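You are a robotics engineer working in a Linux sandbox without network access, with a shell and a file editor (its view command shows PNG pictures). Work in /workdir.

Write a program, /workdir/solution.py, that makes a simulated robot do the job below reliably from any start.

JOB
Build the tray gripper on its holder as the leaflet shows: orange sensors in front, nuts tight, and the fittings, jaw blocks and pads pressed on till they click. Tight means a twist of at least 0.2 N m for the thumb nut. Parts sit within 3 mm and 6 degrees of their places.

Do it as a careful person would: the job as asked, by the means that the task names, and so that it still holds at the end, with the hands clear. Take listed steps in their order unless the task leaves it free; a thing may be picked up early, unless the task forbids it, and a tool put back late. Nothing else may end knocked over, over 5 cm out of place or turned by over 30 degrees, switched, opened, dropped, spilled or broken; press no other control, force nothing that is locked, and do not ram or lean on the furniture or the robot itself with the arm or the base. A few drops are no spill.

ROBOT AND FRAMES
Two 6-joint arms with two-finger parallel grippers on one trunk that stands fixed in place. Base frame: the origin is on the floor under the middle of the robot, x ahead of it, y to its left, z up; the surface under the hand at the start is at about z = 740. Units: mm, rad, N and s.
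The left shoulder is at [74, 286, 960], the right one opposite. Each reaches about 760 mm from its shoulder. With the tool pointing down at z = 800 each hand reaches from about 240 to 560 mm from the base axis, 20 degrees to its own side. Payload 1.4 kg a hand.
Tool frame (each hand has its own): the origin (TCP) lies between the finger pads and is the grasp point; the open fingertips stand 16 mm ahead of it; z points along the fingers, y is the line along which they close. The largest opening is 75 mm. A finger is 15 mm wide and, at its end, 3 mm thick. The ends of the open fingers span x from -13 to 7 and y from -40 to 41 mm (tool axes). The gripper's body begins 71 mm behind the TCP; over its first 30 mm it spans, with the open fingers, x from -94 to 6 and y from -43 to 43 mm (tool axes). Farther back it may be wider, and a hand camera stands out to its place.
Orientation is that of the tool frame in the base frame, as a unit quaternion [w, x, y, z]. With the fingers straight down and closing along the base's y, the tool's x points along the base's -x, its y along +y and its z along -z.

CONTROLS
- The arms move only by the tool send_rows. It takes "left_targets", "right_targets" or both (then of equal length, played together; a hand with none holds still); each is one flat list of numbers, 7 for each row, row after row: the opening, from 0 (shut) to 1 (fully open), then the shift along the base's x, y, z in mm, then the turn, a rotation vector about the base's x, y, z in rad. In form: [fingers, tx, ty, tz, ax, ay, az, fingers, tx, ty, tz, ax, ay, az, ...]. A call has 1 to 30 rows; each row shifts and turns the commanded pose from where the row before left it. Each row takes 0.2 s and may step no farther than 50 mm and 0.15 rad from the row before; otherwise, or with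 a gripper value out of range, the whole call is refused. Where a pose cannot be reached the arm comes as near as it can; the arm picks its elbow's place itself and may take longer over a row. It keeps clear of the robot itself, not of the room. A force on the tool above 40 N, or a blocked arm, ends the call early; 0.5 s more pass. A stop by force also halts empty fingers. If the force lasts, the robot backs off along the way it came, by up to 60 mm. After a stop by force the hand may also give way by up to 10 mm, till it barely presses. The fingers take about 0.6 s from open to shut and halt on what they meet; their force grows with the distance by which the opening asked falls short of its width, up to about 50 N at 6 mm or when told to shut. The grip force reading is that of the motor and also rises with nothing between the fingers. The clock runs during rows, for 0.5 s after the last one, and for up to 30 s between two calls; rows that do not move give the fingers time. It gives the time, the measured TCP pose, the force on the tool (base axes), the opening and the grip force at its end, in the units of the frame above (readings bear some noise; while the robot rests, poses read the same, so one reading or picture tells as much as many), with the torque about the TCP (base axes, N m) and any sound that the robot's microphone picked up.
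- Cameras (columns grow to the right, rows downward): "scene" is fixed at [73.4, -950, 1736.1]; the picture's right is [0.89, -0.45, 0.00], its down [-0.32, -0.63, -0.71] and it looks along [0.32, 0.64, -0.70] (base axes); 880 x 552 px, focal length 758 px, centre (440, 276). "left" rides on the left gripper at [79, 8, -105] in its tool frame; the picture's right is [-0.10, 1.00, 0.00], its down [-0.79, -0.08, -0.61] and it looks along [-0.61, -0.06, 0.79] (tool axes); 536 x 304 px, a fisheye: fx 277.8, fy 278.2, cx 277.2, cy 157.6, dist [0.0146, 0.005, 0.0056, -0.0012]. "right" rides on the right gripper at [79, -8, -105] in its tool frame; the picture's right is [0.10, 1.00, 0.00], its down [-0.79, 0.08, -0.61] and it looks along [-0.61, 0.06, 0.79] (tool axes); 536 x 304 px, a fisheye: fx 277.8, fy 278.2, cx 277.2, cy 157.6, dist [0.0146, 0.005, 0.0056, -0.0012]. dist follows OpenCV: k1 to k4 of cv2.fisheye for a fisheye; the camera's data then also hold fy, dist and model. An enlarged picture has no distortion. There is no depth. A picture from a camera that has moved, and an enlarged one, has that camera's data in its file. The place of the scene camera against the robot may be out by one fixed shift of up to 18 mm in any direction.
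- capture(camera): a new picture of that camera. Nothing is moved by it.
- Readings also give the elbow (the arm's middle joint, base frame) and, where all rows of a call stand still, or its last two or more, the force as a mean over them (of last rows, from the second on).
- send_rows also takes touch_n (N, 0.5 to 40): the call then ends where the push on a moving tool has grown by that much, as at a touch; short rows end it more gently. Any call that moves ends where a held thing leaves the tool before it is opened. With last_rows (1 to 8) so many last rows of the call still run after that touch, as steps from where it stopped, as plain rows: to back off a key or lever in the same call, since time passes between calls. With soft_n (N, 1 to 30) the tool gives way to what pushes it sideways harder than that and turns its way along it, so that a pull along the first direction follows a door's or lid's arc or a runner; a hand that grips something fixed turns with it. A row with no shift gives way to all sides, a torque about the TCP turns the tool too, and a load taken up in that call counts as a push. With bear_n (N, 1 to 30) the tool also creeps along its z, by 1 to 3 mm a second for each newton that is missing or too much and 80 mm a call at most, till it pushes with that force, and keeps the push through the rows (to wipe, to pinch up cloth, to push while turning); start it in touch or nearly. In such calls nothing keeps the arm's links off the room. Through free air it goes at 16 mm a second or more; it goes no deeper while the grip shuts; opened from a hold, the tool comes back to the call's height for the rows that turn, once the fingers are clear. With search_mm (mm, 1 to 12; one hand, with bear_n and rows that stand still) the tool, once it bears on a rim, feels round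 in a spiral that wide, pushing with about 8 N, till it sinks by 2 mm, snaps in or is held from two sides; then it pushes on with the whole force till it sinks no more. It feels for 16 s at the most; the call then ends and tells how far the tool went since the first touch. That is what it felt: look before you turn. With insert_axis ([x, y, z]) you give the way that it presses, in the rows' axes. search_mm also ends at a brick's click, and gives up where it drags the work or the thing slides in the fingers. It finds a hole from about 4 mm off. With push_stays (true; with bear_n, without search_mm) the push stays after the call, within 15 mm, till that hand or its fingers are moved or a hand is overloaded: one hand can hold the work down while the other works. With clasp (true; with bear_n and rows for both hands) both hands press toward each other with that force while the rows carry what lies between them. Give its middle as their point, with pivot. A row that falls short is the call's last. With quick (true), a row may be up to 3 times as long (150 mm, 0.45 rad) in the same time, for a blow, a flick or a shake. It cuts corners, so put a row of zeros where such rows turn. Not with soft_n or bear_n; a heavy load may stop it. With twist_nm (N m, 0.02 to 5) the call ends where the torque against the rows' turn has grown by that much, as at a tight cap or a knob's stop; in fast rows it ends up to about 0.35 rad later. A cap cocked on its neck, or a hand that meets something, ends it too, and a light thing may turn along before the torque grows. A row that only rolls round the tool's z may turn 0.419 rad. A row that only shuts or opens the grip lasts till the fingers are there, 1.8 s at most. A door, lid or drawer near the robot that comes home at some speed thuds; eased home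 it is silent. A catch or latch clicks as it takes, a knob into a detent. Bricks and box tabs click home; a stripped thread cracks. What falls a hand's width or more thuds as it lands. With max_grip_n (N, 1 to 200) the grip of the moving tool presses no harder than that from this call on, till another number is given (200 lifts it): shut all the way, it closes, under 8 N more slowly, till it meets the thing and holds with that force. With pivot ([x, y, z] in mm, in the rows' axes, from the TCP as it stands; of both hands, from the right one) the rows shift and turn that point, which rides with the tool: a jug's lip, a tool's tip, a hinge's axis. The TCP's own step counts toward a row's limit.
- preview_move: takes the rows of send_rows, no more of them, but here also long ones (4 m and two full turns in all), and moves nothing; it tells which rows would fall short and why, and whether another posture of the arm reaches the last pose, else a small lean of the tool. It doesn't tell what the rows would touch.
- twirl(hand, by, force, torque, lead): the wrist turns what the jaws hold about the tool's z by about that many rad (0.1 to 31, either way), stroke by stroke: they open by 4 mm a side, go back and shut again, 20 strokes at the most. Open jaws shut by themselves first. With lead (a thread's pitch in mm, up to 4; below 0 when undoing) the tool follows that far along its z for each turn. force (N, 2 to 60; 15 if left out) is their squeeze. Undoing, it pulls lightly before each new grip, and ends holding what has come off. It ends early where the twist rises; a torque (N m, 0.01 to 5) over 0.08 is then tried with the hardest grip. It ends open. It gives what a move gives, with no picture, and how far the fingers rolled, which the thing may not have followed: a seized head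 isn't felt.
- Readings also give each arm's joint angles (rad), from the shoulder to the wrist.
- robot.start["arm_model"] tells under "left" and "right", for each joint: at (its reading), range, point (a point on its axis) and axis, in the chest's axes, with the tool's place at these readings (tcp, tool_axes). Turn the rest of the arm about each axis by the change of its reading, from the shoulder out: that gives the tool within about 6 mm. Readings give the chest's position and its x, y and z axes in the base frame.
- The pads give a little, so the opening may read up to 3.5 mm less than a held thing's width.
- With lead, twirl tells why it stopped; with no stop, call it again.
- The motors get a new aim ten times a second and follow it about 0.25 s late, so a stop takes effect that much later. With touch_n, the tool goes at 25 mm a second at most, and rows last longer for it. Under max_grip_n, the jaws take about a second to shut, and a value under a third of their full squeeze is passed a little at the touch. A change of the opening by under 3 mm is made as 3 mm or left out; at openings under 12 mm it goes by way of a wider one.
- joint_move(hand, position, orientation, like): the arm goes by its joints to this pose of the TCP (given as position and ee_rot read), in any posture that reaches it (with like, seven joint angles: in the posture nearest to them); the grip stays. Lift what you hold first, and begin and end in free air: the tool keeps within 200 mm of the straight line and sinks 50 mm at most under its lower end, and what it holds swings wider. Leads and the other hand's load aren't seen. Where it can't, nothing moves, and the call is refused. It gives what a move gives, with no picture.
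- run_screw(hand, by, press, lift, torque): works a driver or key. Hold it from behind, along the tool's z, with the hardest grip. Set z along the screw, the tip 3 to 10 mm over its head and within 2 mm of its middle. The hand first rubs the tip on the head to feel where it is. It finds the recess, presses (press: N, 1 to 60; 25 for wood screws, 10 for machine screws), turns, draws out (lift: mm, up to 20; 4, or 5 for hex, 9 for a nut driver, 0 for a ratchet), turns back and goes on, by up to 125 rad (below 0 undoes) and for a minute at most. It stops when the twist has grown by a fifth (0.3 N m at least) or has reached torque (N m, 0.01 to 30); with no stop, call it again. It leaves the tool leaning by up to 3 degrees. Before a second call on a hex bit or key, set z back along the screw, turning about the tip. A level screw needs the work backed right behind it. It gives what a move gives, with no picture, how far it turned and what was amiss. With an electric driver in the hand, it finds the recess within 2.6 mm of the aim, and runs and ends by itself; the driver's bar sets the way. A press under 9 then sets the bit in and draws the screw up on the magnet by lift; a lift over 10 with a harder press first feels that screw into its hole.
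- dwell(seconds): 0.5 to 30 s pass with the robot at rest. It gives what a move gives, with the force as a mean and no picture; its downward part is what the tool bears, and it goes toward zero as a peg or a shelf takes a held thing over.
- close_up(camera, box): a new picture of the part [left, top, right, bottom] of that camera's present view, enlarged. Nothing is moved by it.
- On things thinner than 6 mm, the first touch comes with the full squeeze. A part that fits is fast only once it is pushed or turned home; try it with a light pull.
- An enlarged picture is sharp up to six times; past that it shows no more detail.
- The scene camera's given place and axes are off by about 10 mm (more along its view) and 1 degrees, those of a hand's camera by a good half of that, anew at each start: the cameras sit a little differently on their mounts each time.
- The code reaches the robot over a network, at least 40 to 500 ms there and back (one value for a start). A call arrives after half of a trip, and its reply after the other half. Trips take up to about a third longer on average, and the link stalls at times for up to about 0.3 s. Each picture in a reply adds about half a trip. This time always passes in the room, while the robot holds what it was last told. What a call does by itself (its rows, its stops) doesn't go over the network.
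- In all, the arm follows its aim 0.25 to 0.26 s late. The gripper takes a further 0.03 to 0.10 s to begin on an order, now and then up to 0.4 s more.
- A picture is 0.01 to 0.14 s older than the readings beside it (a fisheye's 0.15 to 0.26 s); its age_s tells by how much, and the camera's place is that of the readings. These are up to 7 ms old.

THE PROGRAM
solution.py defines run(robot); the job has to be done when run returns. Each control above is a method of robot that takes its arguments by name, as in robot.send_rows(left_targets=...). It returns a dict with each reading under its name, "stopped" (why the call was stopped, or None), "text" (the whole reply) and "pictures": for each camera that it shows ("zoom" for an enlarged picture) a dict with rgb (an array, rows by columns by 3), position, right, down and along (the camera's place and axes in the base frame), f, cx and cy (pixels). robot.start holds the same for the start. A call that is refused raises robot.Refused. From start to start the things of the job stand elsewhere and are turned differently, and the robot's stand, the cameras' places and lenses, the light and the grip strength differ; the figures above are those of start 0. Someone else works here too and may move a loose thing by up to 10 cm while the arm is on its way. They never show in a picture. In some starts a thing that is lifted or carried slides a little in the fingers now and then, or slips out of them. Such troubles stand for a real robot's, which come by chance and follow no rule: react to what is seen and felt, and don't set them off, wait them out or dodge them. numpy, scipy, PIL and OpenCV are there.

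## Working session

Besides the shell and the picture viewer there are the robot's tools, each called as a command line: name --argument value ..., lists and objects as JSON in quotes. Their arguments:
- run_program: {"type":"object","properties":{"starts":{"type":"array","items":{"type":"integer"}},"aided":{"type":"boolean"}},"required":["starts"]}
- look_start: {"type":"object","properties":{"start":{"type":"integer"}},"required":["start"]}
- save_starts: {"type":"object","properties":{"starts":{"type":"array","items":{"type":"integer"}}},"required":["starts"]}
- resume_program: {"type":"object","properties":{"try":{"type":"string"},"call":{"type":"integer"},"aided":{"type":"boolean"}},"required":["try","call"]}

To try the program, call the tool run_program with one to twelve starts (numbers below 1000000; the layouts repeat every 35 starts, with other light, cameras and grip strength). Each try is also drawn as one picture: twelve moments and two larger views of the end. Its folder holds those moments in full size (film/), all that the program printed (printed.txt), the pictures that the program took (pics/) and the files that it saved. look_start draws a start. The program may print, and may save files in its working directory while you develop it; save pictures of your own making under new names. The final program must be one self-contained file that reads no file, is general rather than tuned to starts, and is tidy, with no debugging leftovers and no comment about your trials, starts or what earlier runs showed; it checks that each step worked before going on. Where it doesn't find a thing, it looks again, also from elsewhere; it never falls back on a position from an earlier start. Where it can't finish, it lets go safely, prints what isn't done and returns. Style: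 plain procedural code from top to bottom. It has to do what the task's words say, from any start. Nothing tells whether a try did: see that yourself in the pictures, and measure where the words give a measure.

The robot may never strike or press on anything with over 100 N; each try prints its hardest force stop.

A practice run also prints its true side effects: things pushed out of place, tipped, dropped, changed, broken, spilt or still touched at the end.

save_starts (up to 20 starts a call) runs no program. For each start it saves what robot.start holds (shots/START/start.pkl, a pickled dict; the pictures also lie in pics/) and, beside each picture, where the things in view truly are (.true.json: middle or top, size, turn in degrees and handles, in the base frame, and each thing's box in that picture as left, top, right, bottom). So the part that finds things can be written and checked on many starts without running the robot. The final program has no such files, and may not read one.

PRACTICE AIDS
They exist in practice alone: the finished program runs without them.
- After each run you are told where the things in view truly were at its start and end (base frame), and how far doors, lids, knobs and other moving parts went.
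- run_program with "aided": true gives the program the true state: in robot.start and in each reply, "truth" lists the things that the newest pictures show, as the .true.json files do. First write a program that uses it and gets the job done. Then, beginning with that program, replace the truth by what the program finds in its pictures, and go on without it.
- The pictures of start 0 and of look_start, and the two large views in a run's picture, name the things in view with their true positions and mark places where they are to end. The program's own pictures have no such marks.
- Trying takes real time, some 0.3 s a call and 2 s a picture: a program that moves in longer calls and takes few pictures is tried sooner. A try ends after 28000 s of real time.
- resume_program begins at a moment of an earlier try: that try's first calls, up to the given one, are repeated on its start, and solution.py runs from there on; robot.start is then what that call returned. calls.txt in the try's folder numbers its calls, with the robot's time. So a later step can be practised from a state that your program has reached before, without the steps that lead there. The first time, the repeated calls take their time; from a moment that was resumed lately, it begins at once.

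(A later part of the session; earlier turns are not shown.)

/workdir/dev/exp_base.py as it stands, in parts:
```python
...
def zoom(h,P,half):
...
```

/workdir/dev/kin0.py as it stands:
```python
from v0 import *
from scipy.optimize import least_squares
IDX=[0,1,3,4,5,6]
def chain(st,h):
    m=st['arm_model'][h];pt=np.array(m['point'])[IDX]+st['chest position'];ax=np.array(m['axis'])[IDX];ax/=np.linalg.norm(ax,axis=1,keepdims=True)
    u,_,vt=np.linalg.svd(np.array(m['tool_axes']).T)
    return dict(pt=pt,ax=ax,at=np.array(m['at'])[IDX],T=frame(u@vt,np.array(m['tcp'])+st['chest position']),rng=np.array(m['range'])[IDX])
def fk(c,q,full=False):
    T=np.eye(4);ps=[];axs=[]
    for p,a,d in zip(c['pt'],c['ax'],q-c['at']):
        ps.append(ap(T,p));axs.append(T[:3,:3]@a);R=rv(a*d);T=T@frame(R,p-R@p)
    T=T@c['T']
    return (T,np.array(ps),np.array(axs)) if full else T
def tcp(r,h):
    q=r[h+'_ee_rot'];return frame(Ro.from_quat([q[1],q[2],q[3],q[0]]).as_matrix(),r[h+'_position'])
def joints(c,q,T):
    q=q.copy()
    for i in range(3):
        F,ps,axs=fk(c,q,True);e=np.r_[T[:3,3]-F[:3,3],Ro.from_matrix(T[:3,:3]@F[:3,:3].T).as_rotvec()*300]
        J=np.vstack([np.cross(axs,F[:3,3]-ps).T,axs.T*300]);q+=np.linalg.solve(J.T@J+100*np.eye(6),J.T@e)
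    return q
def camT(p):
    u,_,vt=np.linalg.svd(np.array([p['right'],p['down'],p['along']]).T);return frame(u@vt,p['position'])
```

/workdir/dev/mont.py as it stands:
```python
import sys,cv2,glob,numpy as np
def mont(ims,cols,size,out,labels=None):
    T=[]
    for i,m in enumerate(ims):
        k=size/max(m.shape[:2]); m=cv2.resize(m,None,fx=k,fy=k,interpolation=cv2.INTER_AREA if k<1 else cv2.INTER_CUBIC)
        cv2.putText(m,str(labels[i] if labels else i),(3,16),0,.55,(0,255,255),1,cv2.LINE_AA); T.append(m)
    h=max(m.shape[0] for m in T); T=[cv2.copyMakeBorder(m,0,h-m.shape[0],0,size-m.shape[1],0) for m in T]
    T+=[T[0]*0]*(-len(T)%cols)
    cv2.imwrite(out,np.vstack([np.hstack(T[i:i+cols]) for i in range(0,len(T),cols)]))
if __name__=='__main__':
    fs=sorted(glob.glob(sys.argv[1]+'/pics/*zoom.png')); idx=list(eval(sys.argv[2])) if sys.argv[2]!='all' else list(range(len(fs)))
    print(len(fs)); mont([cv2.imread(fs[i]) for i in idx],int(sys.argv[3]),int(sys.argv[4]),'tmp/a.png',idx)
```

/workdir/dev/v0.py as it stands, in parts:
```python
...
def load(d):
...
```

View /workdir/tmp/b.png

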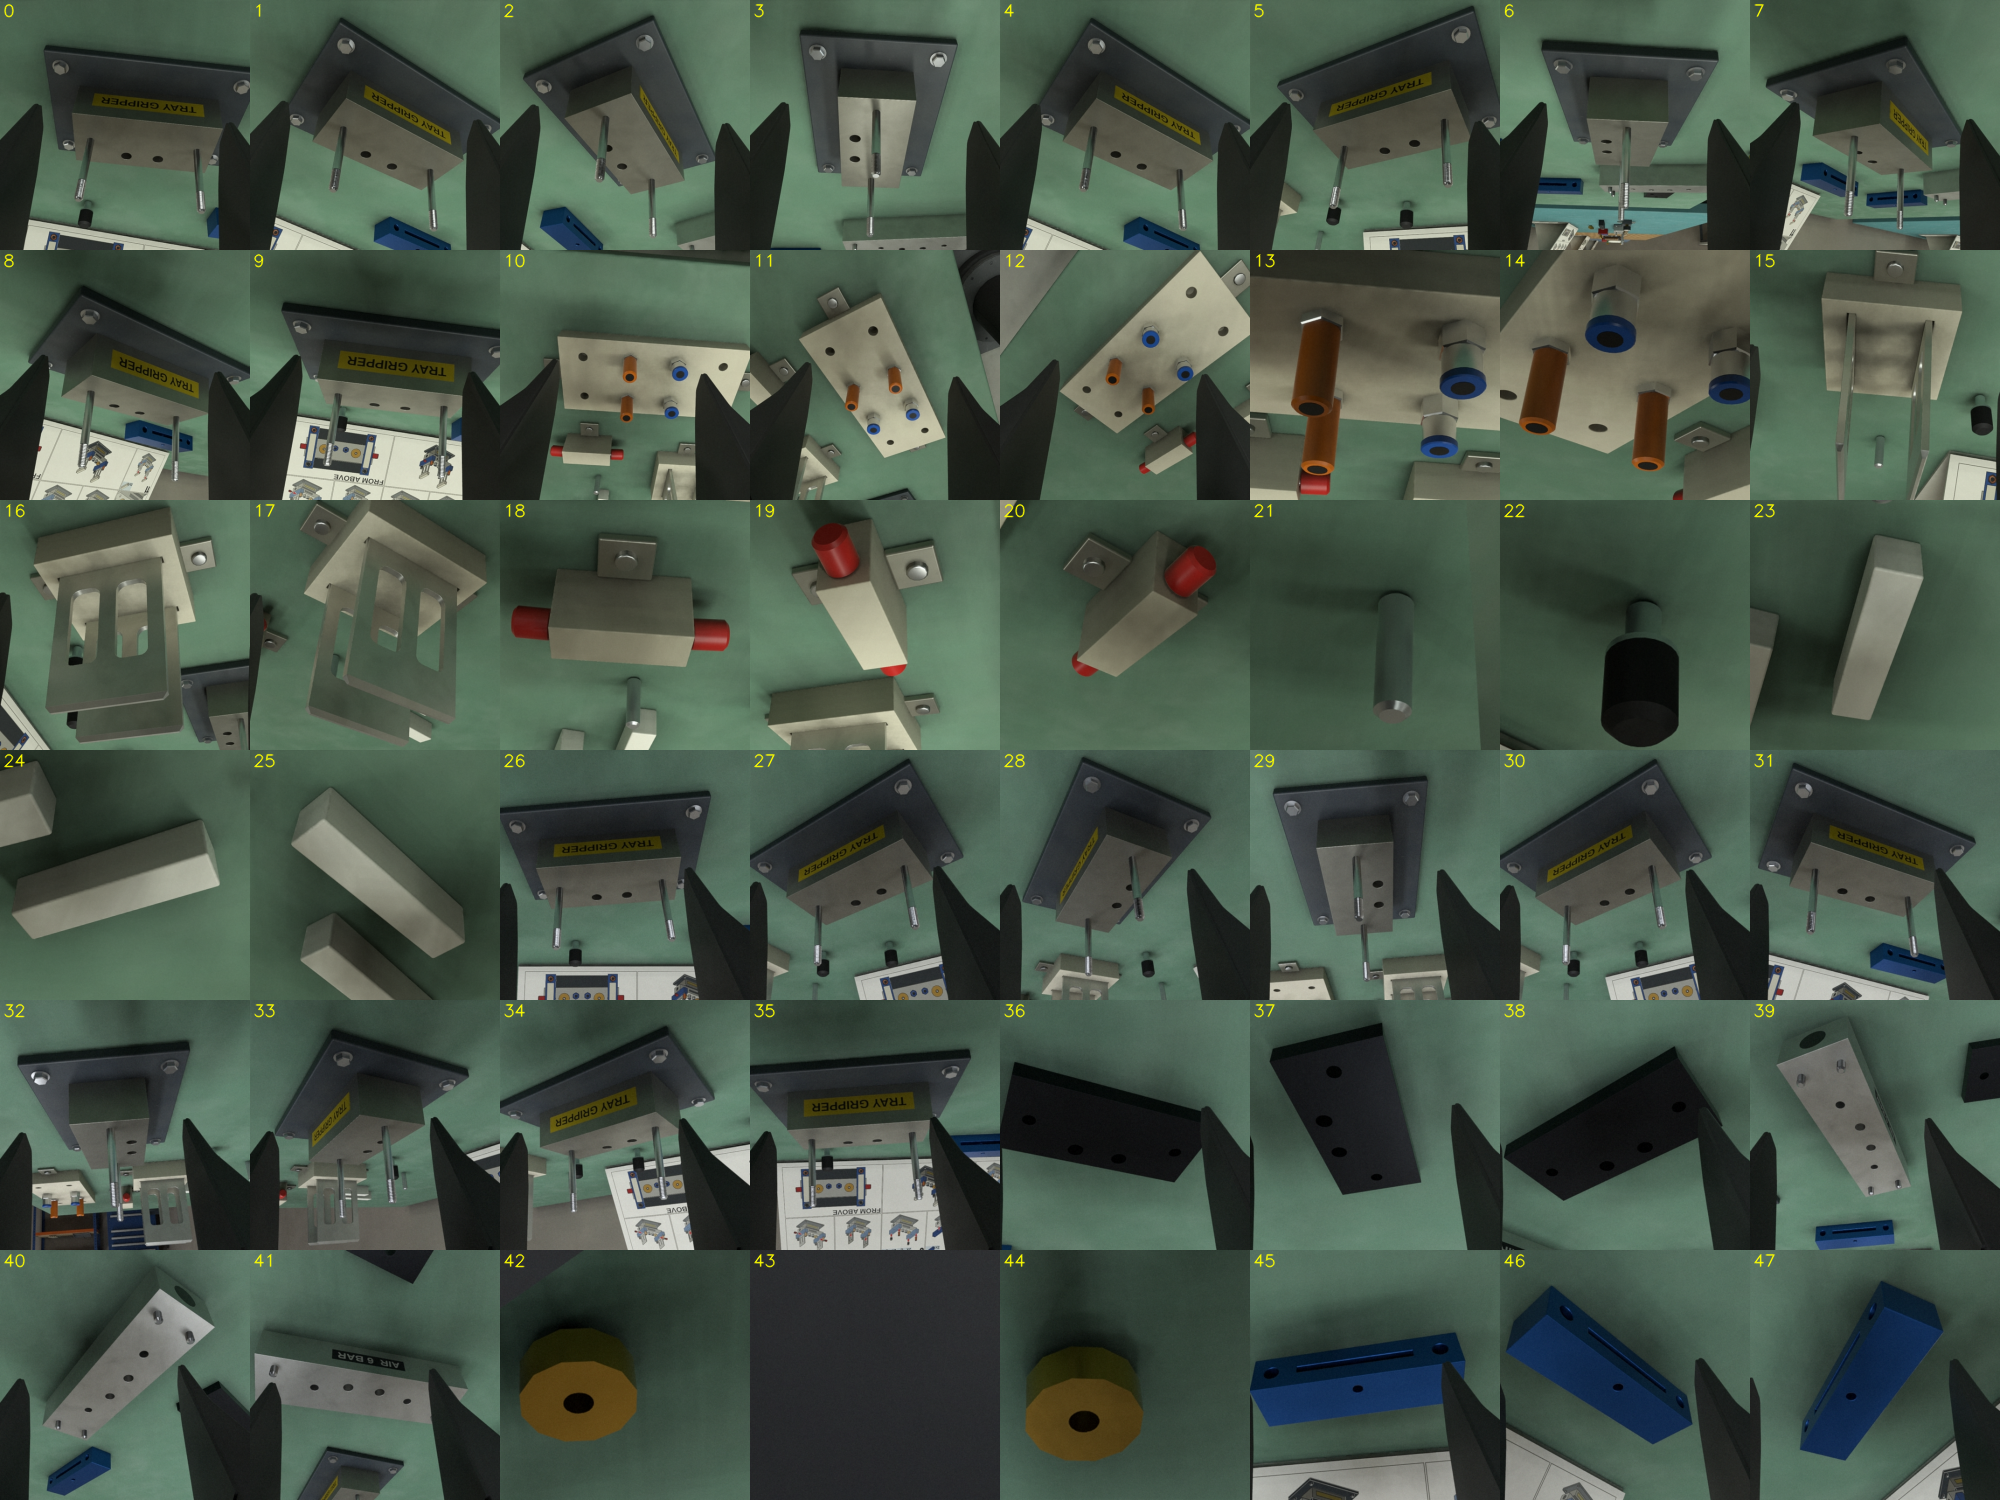

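View /workdir/tmp/a.png

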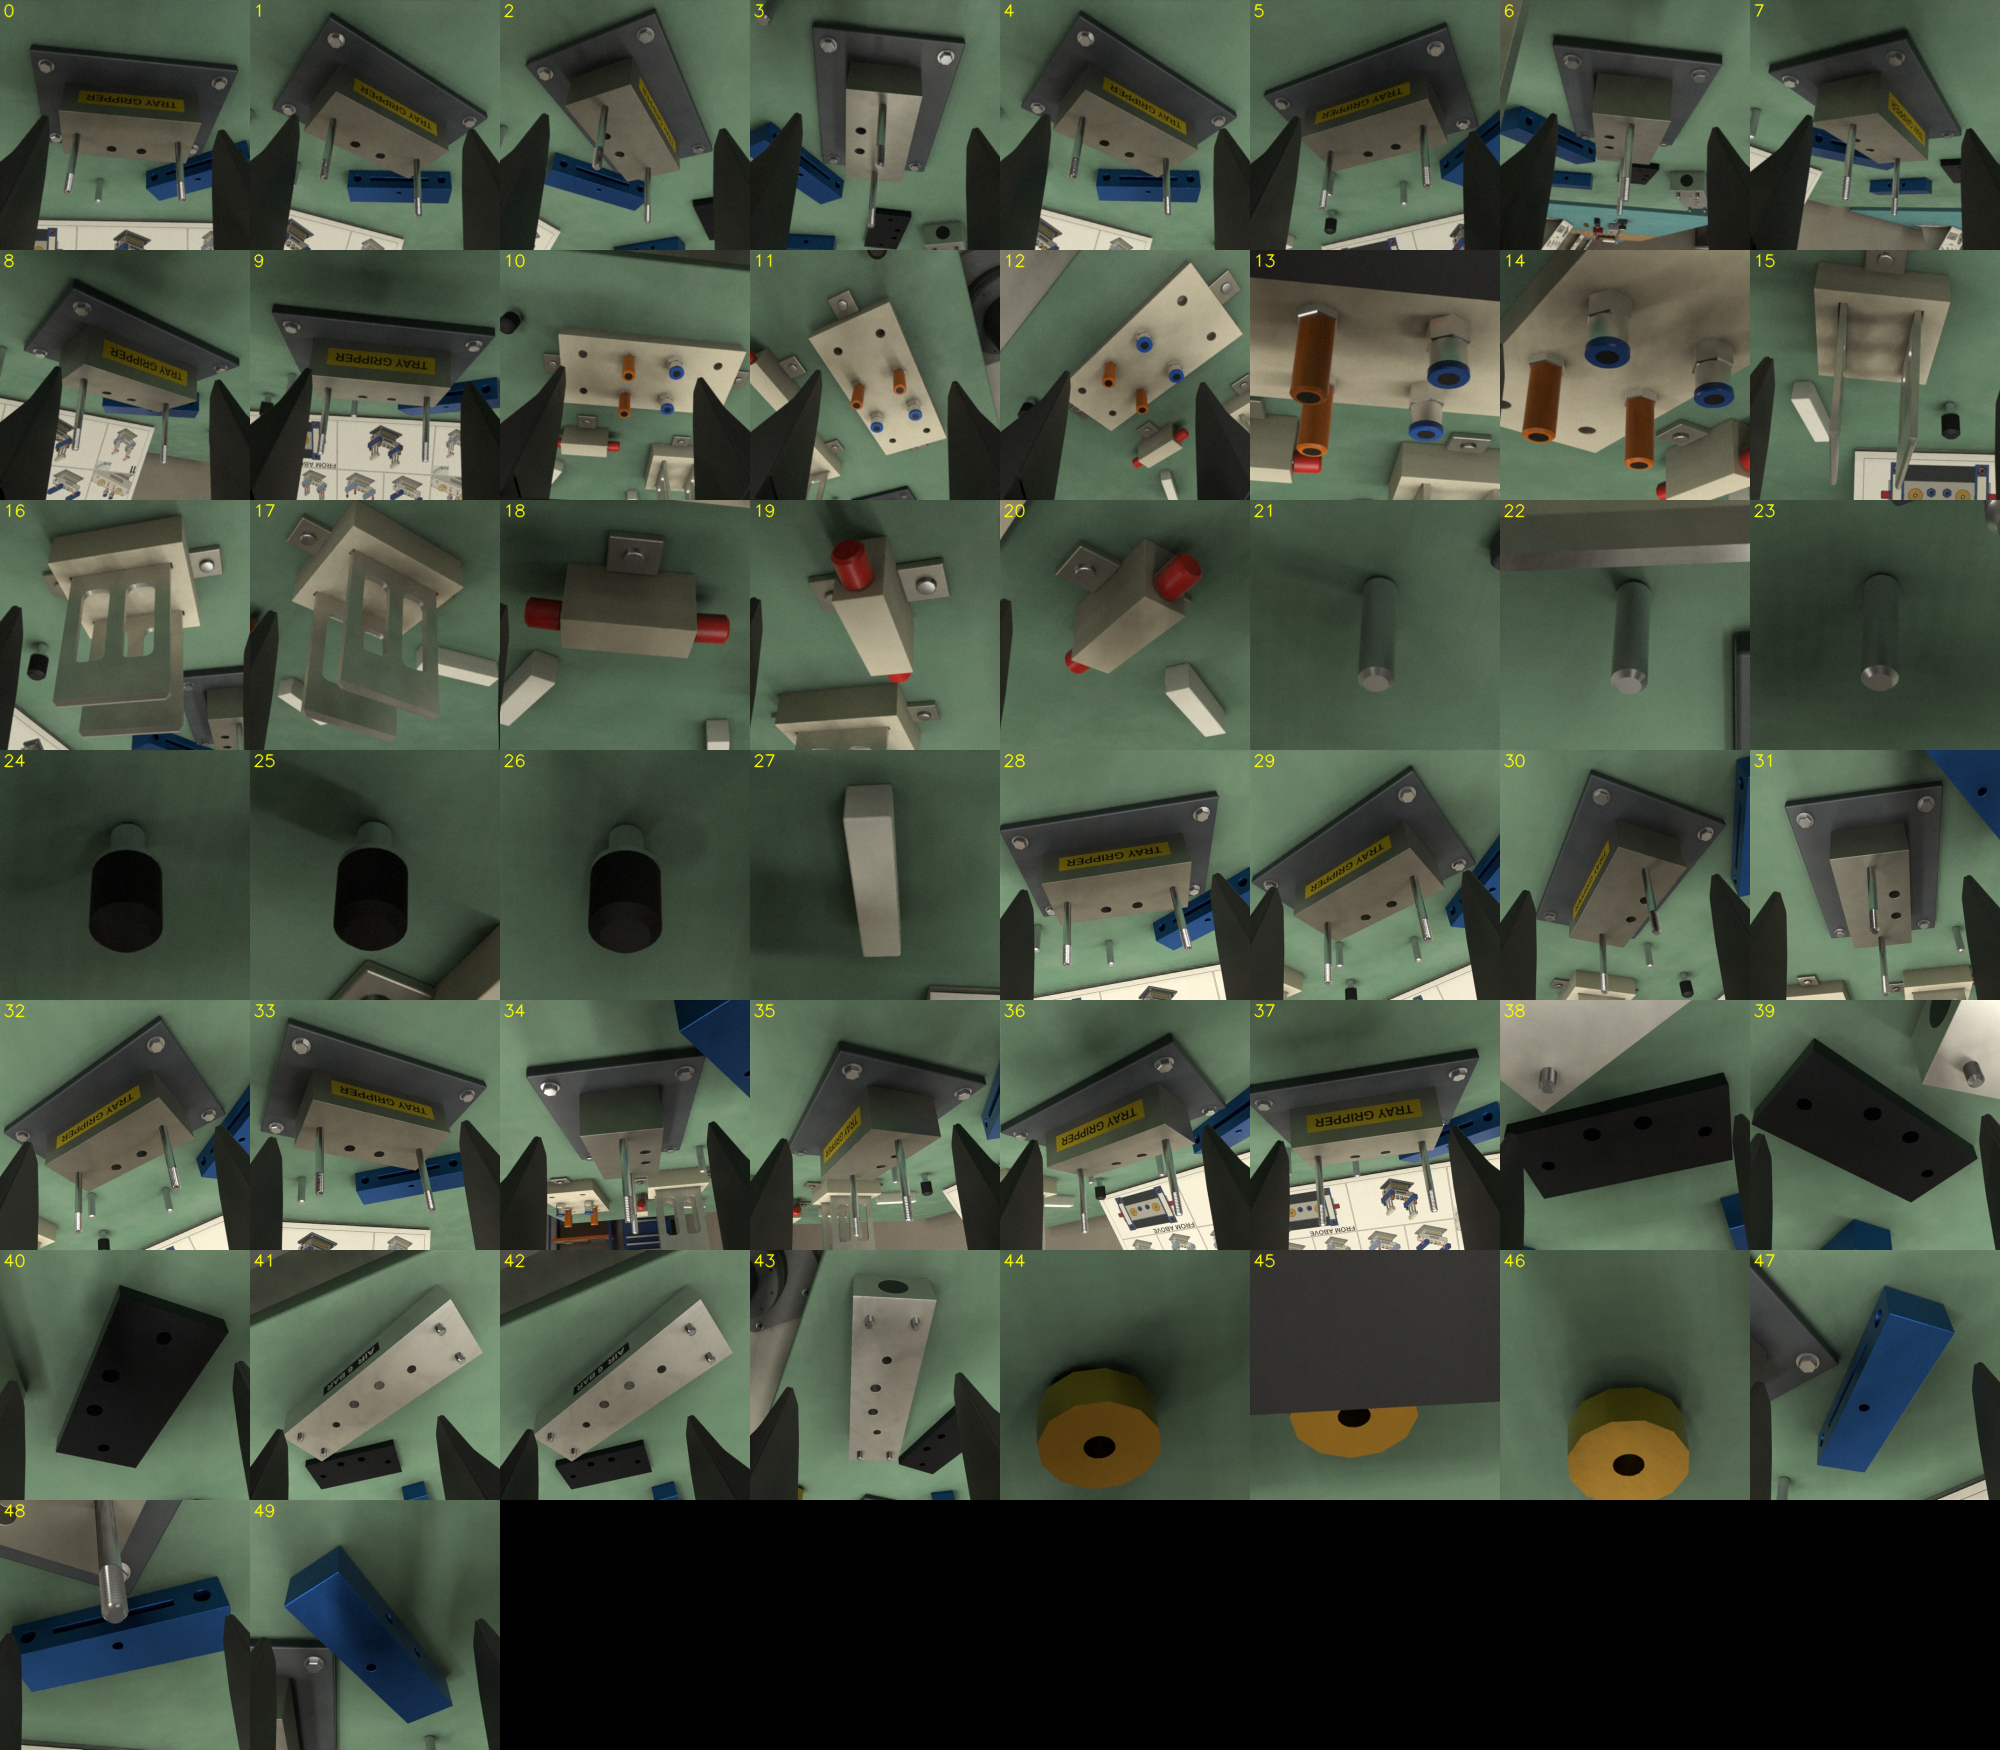

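```bash
cd /workdir; cat > dev/col.py <<'E'
import cv2,numpy as np,glob,pickle
from mont import mont
def ab(im):
    g=np.log(cv2.GaussianBlur(im.astype(np.float32),(0,0),1.2)+4); return g[...,2]-g[...,1],g[...,0]-g[...,1],g.mean(2)
ims=[]
for s in range(20):
    o=[]
    for c in('left','right'):
        im=cv2.imread(f'shots/{s}/pics/000_{c}.png');a,b,l=ab(im);m=(a<-.12)&(a>-.6)&(b<-.02)&(b>-.45)&(l>3.6)
        o.append(f"{m.mean():.2f} a {np.median(a[m]):.2f}±{a[m].std():.2f} b {np.median(b[m]):.2f}±{b[m].std():.2f} l {np.exp(np.median(l[m])):.0f}")
        if s<8: ims.append(im)
    print(s,*o,sep=' | ')
mont(ims,4,480,'tmp/b.png')
out=[]
for r in('006_start3','006_start12','005_start0','005_start5'):
    H=np.zeros((400,400,3));N=np.zeros((400,400))
    for f in sorted(glob.glob(f'runs/{r}/pics/*zoom.png'))[:26]:
        im=cv2.imread(f);a,b,l=ab(im);m=l>2.8
        i=np.clip((b[m]+2)*100,0,399).astype(int);j=np.clip((a[m]+2)*100,0,399).astype(int)
        np.add.at(N,(i,j),1);np.add.at(H,(i,j),im[m])
    V=H/np.maximum(H.max(2,keepdims=True),1)*np.clip(np.log10(N+1)/4,0,1)[...,None]*255
    V[::50]=60;V[:,::50]=60;out.append(V.astype(np.uint8))
mont(out,4,480,'tmp/c.png');cv2.imwrite('tmp/a.png',np.vstack([cv2.imread('tmp/b.png'),cv2.imread('tmp/c.png')]))
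E
python3 dev/col.py
```

```text
0 | 0.58 a -0.29±0.03 b -0.13±0.02 l 115 | 0.50 a -0.26±0.03 b -0.16±0.02 l 120
1 | 0.56 a -0.27±0.03 b -0.12±0.01 l 100 | 0.38 a -0.25±0.02 b -0.13±0.01 l 104
2 | 0.57 a -0.24±0.04 b -0.20±0.03 l 100 | 0.48 a -0.25±0.02 b -0.16±0.02 l 99
3 | 0.53 a -0.25±0.02 b -0.15±0.02 l 97 | 0.53 a -0.25±0.03 b -0.21±0.02 l 96
4 | 0.49 a -0.20±0.03 b -0.21±0.03 l 72 | 0.55 a -0.21±0.02 b -0.19±0.02 l 100
5 | 0.45 a -0.26±0.03 b -0.16±0.02 l 119 | 0.32 a -0.26±0.03 b -0.15±0.01 l 113
6 | 0.47 a -0.24±0.03 b -0.21±0.03 l 104 | 0.34 a -0.25±0.03 b -0.22±0.02 l 102
7 | 0.52 a -0.25±0.02 b -0.16±0.01 l 92 | 0.37 a -0.24±0.02 b -0.17±0.01 l 94
8 | 0.52 a -0.27±0.03 b -0.13±0.02 l 80 | 0.46 a -0.28±0.03 b -0.13±0.02 l 73
9 | 0.53 a -0.20±0.04 b -0.20±0.03 l 99 | 0.47 a -0.21±0.03 b -0.20±0.02 l 89
10 | 0.52 a -0.19±0.03 b -0.21±0.03 l 83 | 0.50 a -0.18±0.02 b -0.23±0.02 l 87
11 | 0.50 a -0.32±0.05 b -0.12±0.02 l 113 | 0.40 a -0.35±0.06 b -0.09±0.02 l 100
12 | 0.53 a -0.20±0.03 b -0.23±0.02 l 104 | 0.39 a -0.21±0.02 b -0.23±0.02 l 87
13 | 0.55 a -0.28±0.04 b -0.14±0.02 l 117 | 0.47 a -0.25±0.03 b -0.16±0.02 l 106
14 | 0.41 a -0.25±0.03 b -0.15±0.02 l 96 | 0.31 a -0.21±0.02 b -0.16±0.01 l 115
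15 | 0.52 a -0.21±0.02 b -0.17±0.01 l 111 | 0.34 a -0.22±0.02 b -0.17±0.01 l 100
16 | 0.48 a -0.25±0.03 b -0.18±0.02 l 97 | 0.41 a -0.25±0.02 b -0.17±0.02 l 90
17 | 0.47 a -0.22±0.02 b -0.13±0.01 l 103 | 0.35 a -0.25±0.03 b -0.11±0.01 l 112
18 | 0.52 a -0.24±0.02 b -0.16±0.02 l 93 | 0.50 a -0.25±0.02 b -0.17±0.02 l 98
19 | 0.49 a -0.30±0.04 b -0.12±0.02 l 96 | 0.30 a -0.24±0.02 b -0.17±0.01 l 94
```

View /workdir/tmp/a.png

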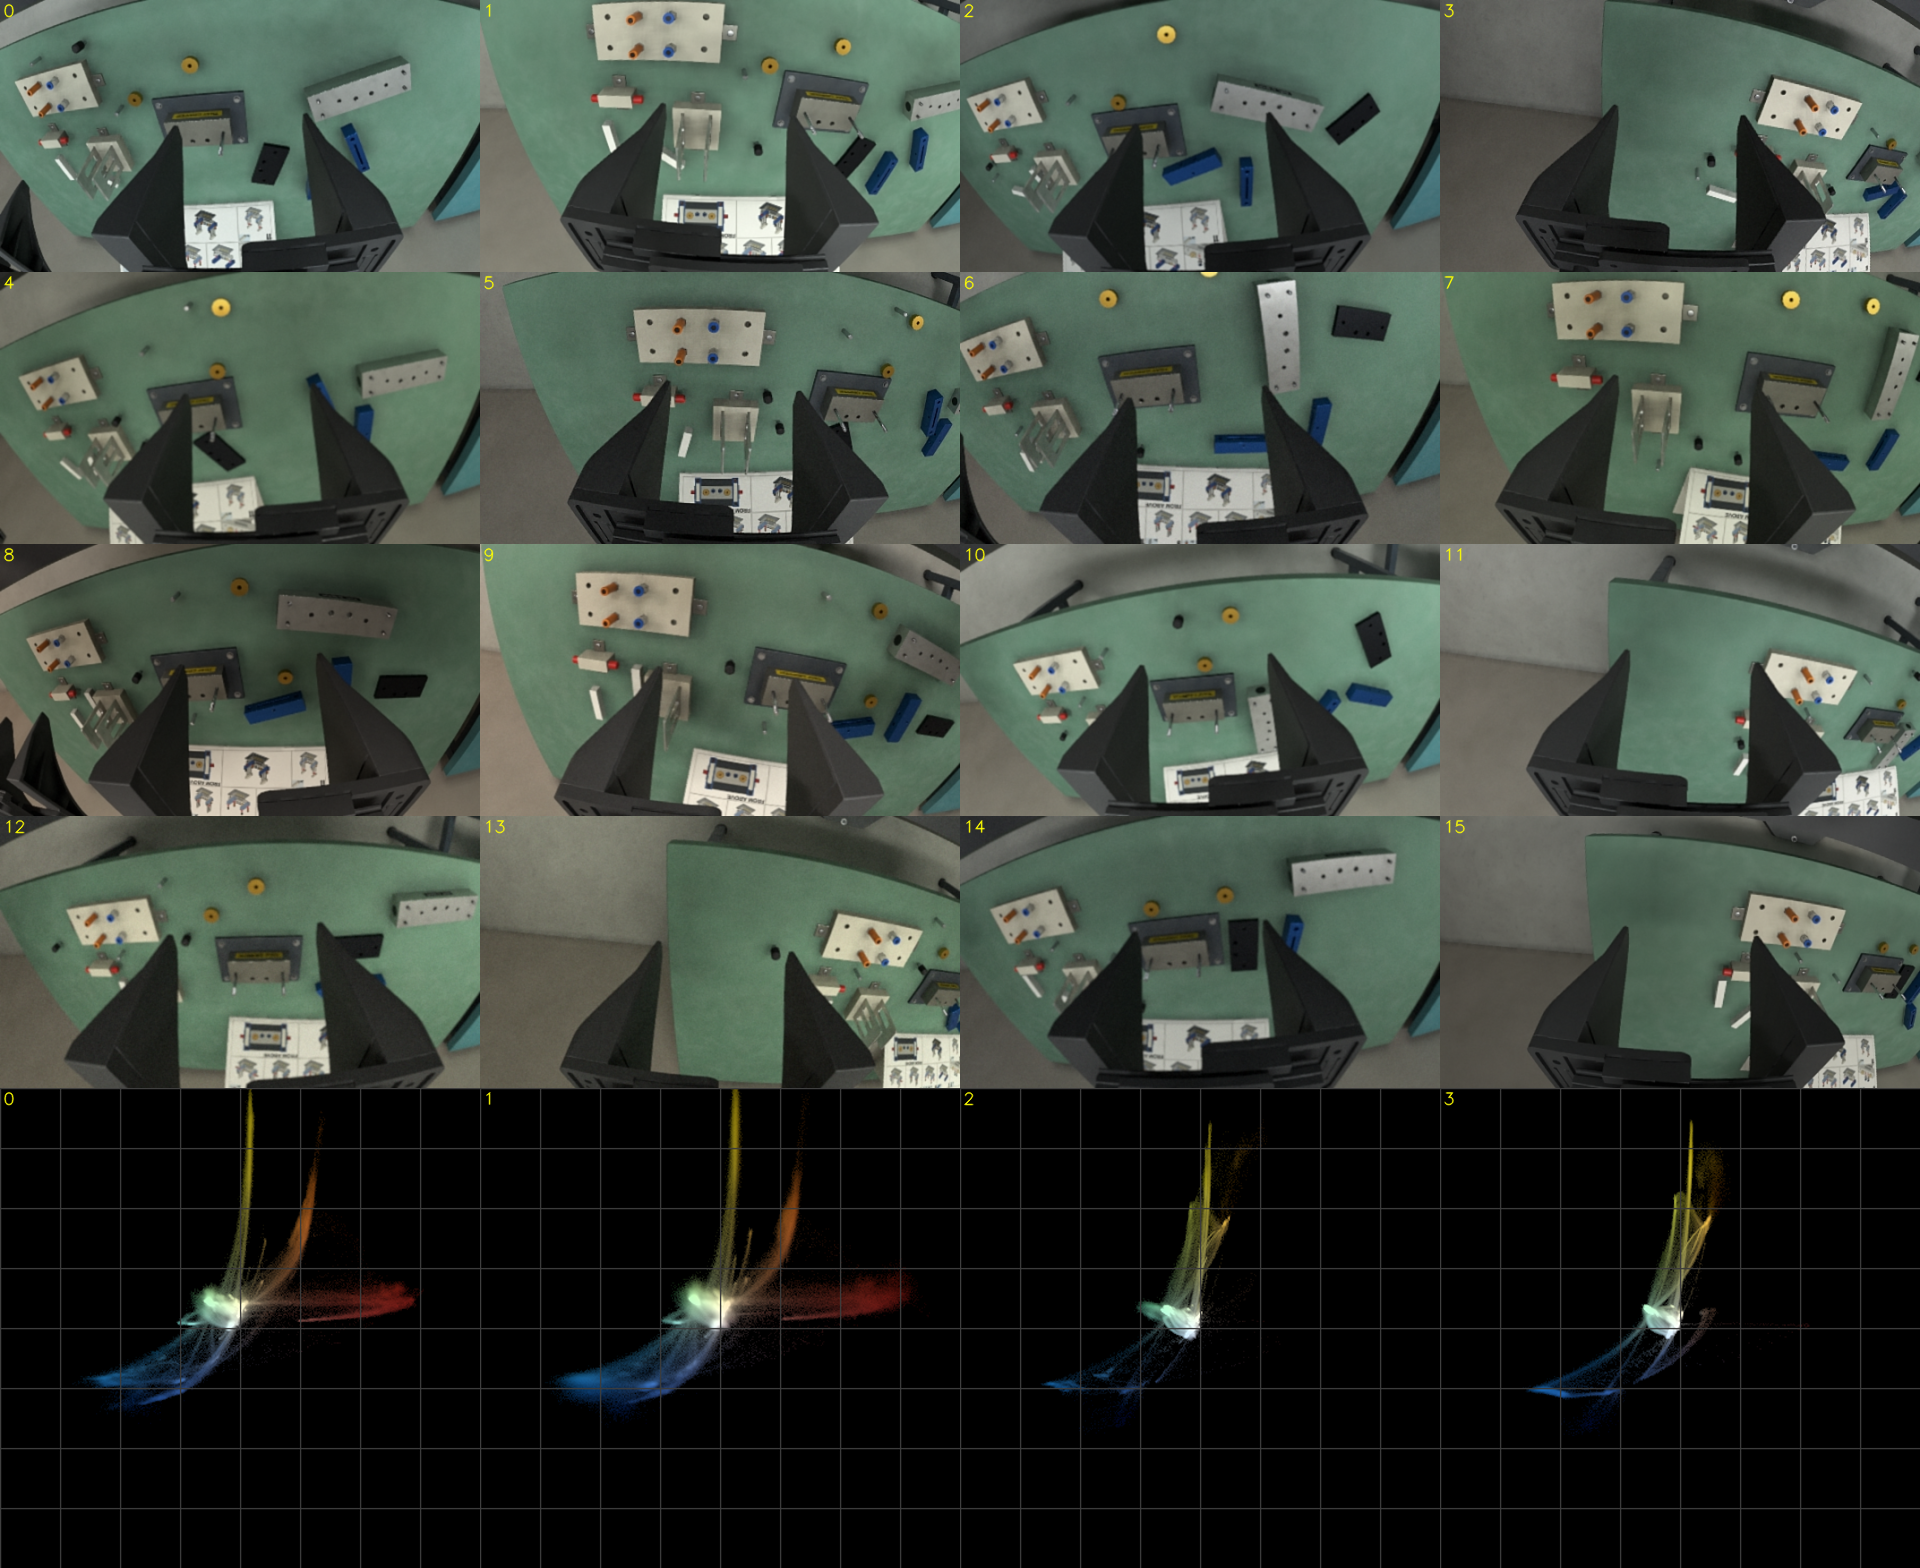

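```bash
cd /workdir; python3 dev/m_kin3.py; cat dev/m_holder.py; python3 - <<'E'
import pickle,json
L=pickle.load(open('runs/006_start3/log.pkl','rb'))
for n,a,e in L[1:6]: print(n,{k:(v if len(str(v))<80 else '...') for k,v in a.items()},e['text'][:700],'\n')
print(json.load(open('shots/0/pics/000_scene.true.json')))
E
```

```text
5_start0 right off rms [0.45 0.73 0.52 0.18 0.22 0.13]
5_start0 right off+k rms [0.43 0.74 0.5  0.18 0.2  0.13]
5_start0 right off+k+sgn rms [0.45 0.73 0.5  0.18 0.2  0.13]
5_start0 right off+k+sgn+dir rms [0.31 0.37 0.46 0.18 0.2  0.11]
   off [-0.61 -0.17 -0.15 -0.61 -1.01 -0.09] k [ 0.    0.03  0.02  0.66 -0.03 -0.01] sgn [ 0.   -0.01 -0.01 -0.06  0.15 -0.22] dir [-0.09 -0.02  0.03 -0.02 -0.07 -0.02] mount [ 1.49  4.   -4.83  0.14 -0.27 -0.3 ]
from v0 import *
def holder(q):
    h=q['h'];M=[box((-q['bx'],-q['by'],0),(q['bx'],q['by'],q['bt']),16),box((-q['x'],-q['y'],q['bt']),(q['x'],q['y'],h),14)]
    for s in(-1,1):
        M+=[cyl((0,s*q['sy'],h),q['sr'],q['sl'],rims=(1,0),n=10),ring((0,s*q['sy'],h+q['tl']),q['tr']),ring((q['dx'],s*q['dy'],h),q['dr'])]
    return M
par=dict(bx=55,by=80,bt=8,x=26,y=55,h=40,sy=40,sr=3,sl=58,tl=60,tr=2,dx=12,dy=12,dr=4.2)
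if __name__=='__main__':
    st,ps=load('runs/005_start0');obs=[];ims=[]
    for p in ps:
        C,q=fit(p,holder(par),inv(p['T'])@frame(None,(431,-50,740)),60);print(round(q,2),end=' ')
        if q>.35: obs.append([p,C])
    print()
    for i in range(2): refine(obs,holder,par,[k for k in par if k!='by'],Ls=(8,6,5,4,3,2,2) if i==0 else (3,2,2))
    pickle.dump(par,open('tmp/holder.pkl','wb'))
    cv2.imwrite('tmp/a.png',np.hstack([draw(p,holder(par),C) for p,C in (obs[1],obs[5],obs[11])]))
send_rows {'left_targets': '...'} clock: 2.2
left_position: [299.1, 378.5, 1001.1]
left_ee_rot: [0.002, -0.001, 1.0, 0.004]
left_force: [-0.7, 0.2, -0.6]
left_torque: [0.01, 0.0, -0.01]
left_finger_gap: 75.0
left_gripper_force: 0.0
left_joint angles: [-0.267, 0.08, 0.0, 1.658, 1.398, 1.578, -0.265]
left_elbow: [100.0, 311.0, 1223.1]
right_position: [313.4, -116.5, 997.9]
right_ee_rot: [0.003, -0.002, 1.0, 0.001]
right_force: [-0.2, 0.7, 0.3]
right_torque: [0.01, -0.01, -0.02]
right_finger_gap: 75.0
right_gripper_force: 0.1
right_joint angles: [0.553, 0.298, 0.0, 1.408, 1.429, 1.573, 0.55]
right_elbow: [143.1, -248.9, 1212.0]
left joints allow a turn about the tool's z of: [1.745, -2.443]
chest position: [0.1, -0.0, 959.9]
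ch 

send_rows {'right_targets': [1.0, 0.0, 0.0, 0.0, 0.0, 0.0, 0.0]} clock: 3.0
left_position: [299.1, 378.5, 1001.2]
left_ee_rot: [0.002, -0.001, 1.0, 0.004]
left_force: [-0.6, -0.4, -0.3]
left_mean force: [-0.9, -0.12, -0.07]
left_torque: [0.0, -0.01, 0.02]
left_finger_gap: 75.0
left_gripper_force: 0.1
left_joint angles: [-0.267, 0.08, 0.0, 1.658, 1.398, 1.578, -0.265]
left_elbow: [100.0, 311.0, 1223.1]
right_position: [313.4, -116.5, 997.9]
right_ee_rot: [0.003, -0.002, 1.0, 0.001]
right_force: [-0.5, 0.2, -0.3]
right_mean force: [-0.11, 0.08, 0.1]
right_torque: [0.0, -0.01, 0.0]
right_finger_gap: 75.0
right_gripper_force: 0.0
right_joint angles: [0.553, 0.298, 0.0, 1.408, 1.429, 1.573, 0.55]
right_elbow: [143.1, -248.9, 1212.0]
right joints allow a turn a 

send_rows {'right_targets': '...'} clock: 4.8
left_position: [299.2, 378.4, 1001.2]
left_ee_rot: [0.002, -0.001, 1.0, 0.003]
left_force: [0.9, -0.8, -0.8]
left_torque: [0.02, -0.03, 0.01]
left_finger_gap: 75.0
left_gripper_force: 0.1
left_joint angles: [-0.267, 0.08, 0.0, 1.658, 1.398, 1.578, -0.265]
left_elbow: [100.0, 311.0, 1223.1]
right_position: [329.8, 49.0, 881.8]
right_ee_rot: [0.127, -0.003, 0.992, 0.0]
right_force: [-1.5, -2.0, 0.2]
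right_torque: [0.02, 0.01, -0.01]
right_finger_gap: 75.0
right_gripper_force: 0.0
right_joint angles: [0.911, 0.656, 0.0, 1.325, 1.002, 1.772, 0.892]
right_elbow: [171.0, -157.1, 1169.1]
right joints allow a turn about the tool's z of: [1.047, -2.967]
chest position: [0.1, -0.0, 959.9]
c 

send_rows {'right_targets': '...'} clock: 6.0
left_position: [299.2, 378.4, 1001.2]
left_ee_rot: [0.002, -0.001, 1.0, 0.003]
left_force: [-1.2, -0.5, -0.7]
left_mean force: [-0.35, 0.18, -0.65]
left_torque: [0.01, 0.01, -0.02]
left_finger_gap: 75.0
left_gripper_force: 0.1
left_joint angles: [-0.267, 0.08, 0.0, 1.658, 1.398, 1.578, -0.265]
left_elbow: [100.0, 311.0, 1223.1]
right_position: [329.2, 50.2, 874.1]
right_ee_rot: [0.127, -0.003, 0.992, 0.001]
right_force: [0.8, -0.2, 0.9]
right_mean force: [-0.17, -0.07, 0.5]
right_torque: [0.01, -0.01, 0.01]
right_finger_gap: 75.0
right_gripper_force: 0.0
right_joint angles: [0.915, 0.663, 0.0, 1.342, 0.977, 1.77, 0.894]
right_elbow: [171.9, -155.1, 1168.0]
right joints allow a tur 

close_up {'camera': 'right', 'box': [173, 39, 366, 232]} 2.50 times; it has an f, cx and cy of its own 

{'time_s': 0.0, 'things': [{'name': 'adapter plate', 'centre': [550.0, 69.0, 745.0], 'size': [110.0, 52.0, 10.0], 'yaw': 164.0, 'tilt': 0, 'foot_top_z': [740.0, 750.0], 'box': [405, 234, 455, 261]}, {'name': 'gripper head', 'centre': [370.0, 222.0, 760.0], 'size': [180.0, 52.0, 41.0], 'yaw': 110.0, 'tilt': 0, 'foot_top_z': [740.0, 781.0], 'box': [272, 199, 348, 258]}, {'name': 'dowel pin', 'centre': [256.0, -340.0, 755.0], 'size': [8.0, 8.0, 31.0], 'yaw': 124.0, 'tilt': 0, 'foot_top_z': [740.0, 771.0], 'box': [365, 458, 371, 473]}, {'name': 'finger plate', 'centre': [490.0, -243.0, 799.0], 'size': [4.0, 64.0, 110.0], 'yaw': -90.0, 'tilt': 2, 'foot_top_z': [744.0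, 854.0], 'box': [457, 320, 495, 369]}, {'name': 'lock pin', 'centre': [435.0, -374.0, 764.0], 'size': [14.0, 14.0, 41.0], 'yaw': 90.0, 'tilt': 92, 'foot_top_z': [756.0, 771.0], 'box': [474, 421, 485, 431]}, {'name': 'tray sensor', 'centre': [301.0, -354.0, 768.0], 'size': [16.0, 14.0, 47.0], 'yaw': -90.0, 'tilt': 0, 'foot_top_z': [745.0, 792.0], 'box': [394, 444, 404, 464]}, {'name': 'rubber buffer', 'centre': [252.0, -224.0, 757.0], 'size': [16.0, 16.0, 33.0], 'yaw': -43.0, 'tilt': 0, 'foot_top_z': [740.0, 773.0], 'box': [332, 399, 343, 417]}, {'name': 'dowel pin', 'centre': [384.0, -195.0, 755.0], 'size': [8.0, 8.0, 31.0], 'yaw': 56.0, 'tilt': 0, 'foot_top_z': [740.0, 771.0], 'box': [402, 360, 407, 374]}, {'name': 'finger plate', 'centre': [490.0, -287.0, 799.0], 'size': [4.0, 64.0, 110.0], 'yaw': -90.0, 'tilt': 2, 'foot_top_z': [744.0, 854.0], 'box': [470, 337, 508, 389]}, {'name': 'lock pin', 'centre': [435.0, -426.0, 764.0], 'size': [14.0, 14.0, 41.0], 'yaw': 90.0, 'tilt': 92, 'foot_top_z': [756.0, 771.0], 'box': [499, 460, 512, 474]}, {'name': 'tray sensor', 'centre': [349.0, -354.0, 768.0], 'size': [16.0, 14.0, 47.0], 'yaw': -90.0, 'tilt': 0, 'foot_top_z': [745.0, 792.0], 'box': [424, 431, 433, 452]}, {'name': 'rubber buffer', 'centre': [527.0, -151.0, 756.0], 'size': [16.0, 16.0, 33.0], 'yaw': -81.0, 'tilt': 0, 'foot_top_z': [740.0, 773.0], 'box': [463, 313, 473, 329]}, {'name': 'thumb nut', 'centre': [318.0, -47.0, 747.0], 'size': [26.0, 26.0, 15.0], 'yaw': -47.0, 'tilt': 0, 'foot_top_z': [740.0, 755.0], 'box': [329, 317, 344, 331]}, {'name': 'air fitting', 'centre': [301.0, -306.0, 763.0], 'size': [17.0, 15.0, 34.0], 'yaw': -90.0, 'tilt': 0, 'foot_top_z': [746.0, 780.0], 'box': [381, 423, 392, 440]}, {'name': 'jaw block', 'centre': [586.0, 166.0, 756.0], 'size':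 [24.0, 116.0, 32.0], 'yaw': -90.0, 'tilt': 0, 'foot_top_z': [740.0, 772.0], 'box': [416, 194, 448, 217]}, {'name': 'finger pad', 'centre': [567.0, -321.0, 749.0], 'size': [16.0, 74.0, 19.0], 'yaw': 140.0, 'tilt': 0, 'foot_top_z': [740.0, 759.0], 'box': [530, 363, 546, 406]}]}
```

```bash
cd /workdir; time python3 dev/m_parts.py buffer nut dowel pad stand plate block holder 2>&1 | tail; python3 - <<'E'
import cv2,glob
import sys; sys.path.insert(0,'dev')
from mont import mont
f=sorted(glob.glob('runs/006_start3/pics/*zoom.png'))
mont([cv2.convertScaleAbs(cv2.imread(f[i]),alpha=1.6) for i in (13,14,15,16,18,19,22,9)],4,500,'tmp/b.png')
E
```

```text
numpy/_core/_methods.py:144: RuntimeWarning: invalid value encountered in scalar divide
  ret = ret.dtype.type(ret / rcount)
buffer 4: r=4.06(0.01) z=13.76(0.04) z2=15.41(0.05) z3=30.02(0.05) tr=5.96(0.03) | in 0.65
nut 0: z=4.00(15.81) r=3.40(15.81) | in nan
dowel 4: l=29.22(0.13) t=30.55(0.13) tr=2.68(0.01) | in 0.78
pad 4: y=8.11(0.01) h=18.89(0.07) | in 0.72
stand 6: x=43.00(10.49) y=40.99(10.00) h=23.89(5.83) | in 0.75
plate 6: t=1.97(0.02) x0=4.92(0.03) x1=23.27(0.04) z0=32.06(0.18) z1=84.32(0.09) | in 0.56
block 6: x=11.29(2.48) y=31.67(6.97) h=35.70(7.86) z=24.03(5.29) r=6.93(1.53) e=45.39(9.99) | in 0.49
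holder 38: bx=54.91(0.01) bt=7.04(0.02) x=27.11(0.01) y=55.22(0.01) h=39.46(0.02) sy=42.21(0.01) sr=2.78(0.01) sl=55.00(15.81) tl=58.26(0.02) tr=2.10(0.03) dx=15.00(0.02) dy=13.04(0.02) dr=3.97(0.01) | in 0.71
real	0m19.484s
user	0m18.836s
sys	0m0.792s
```

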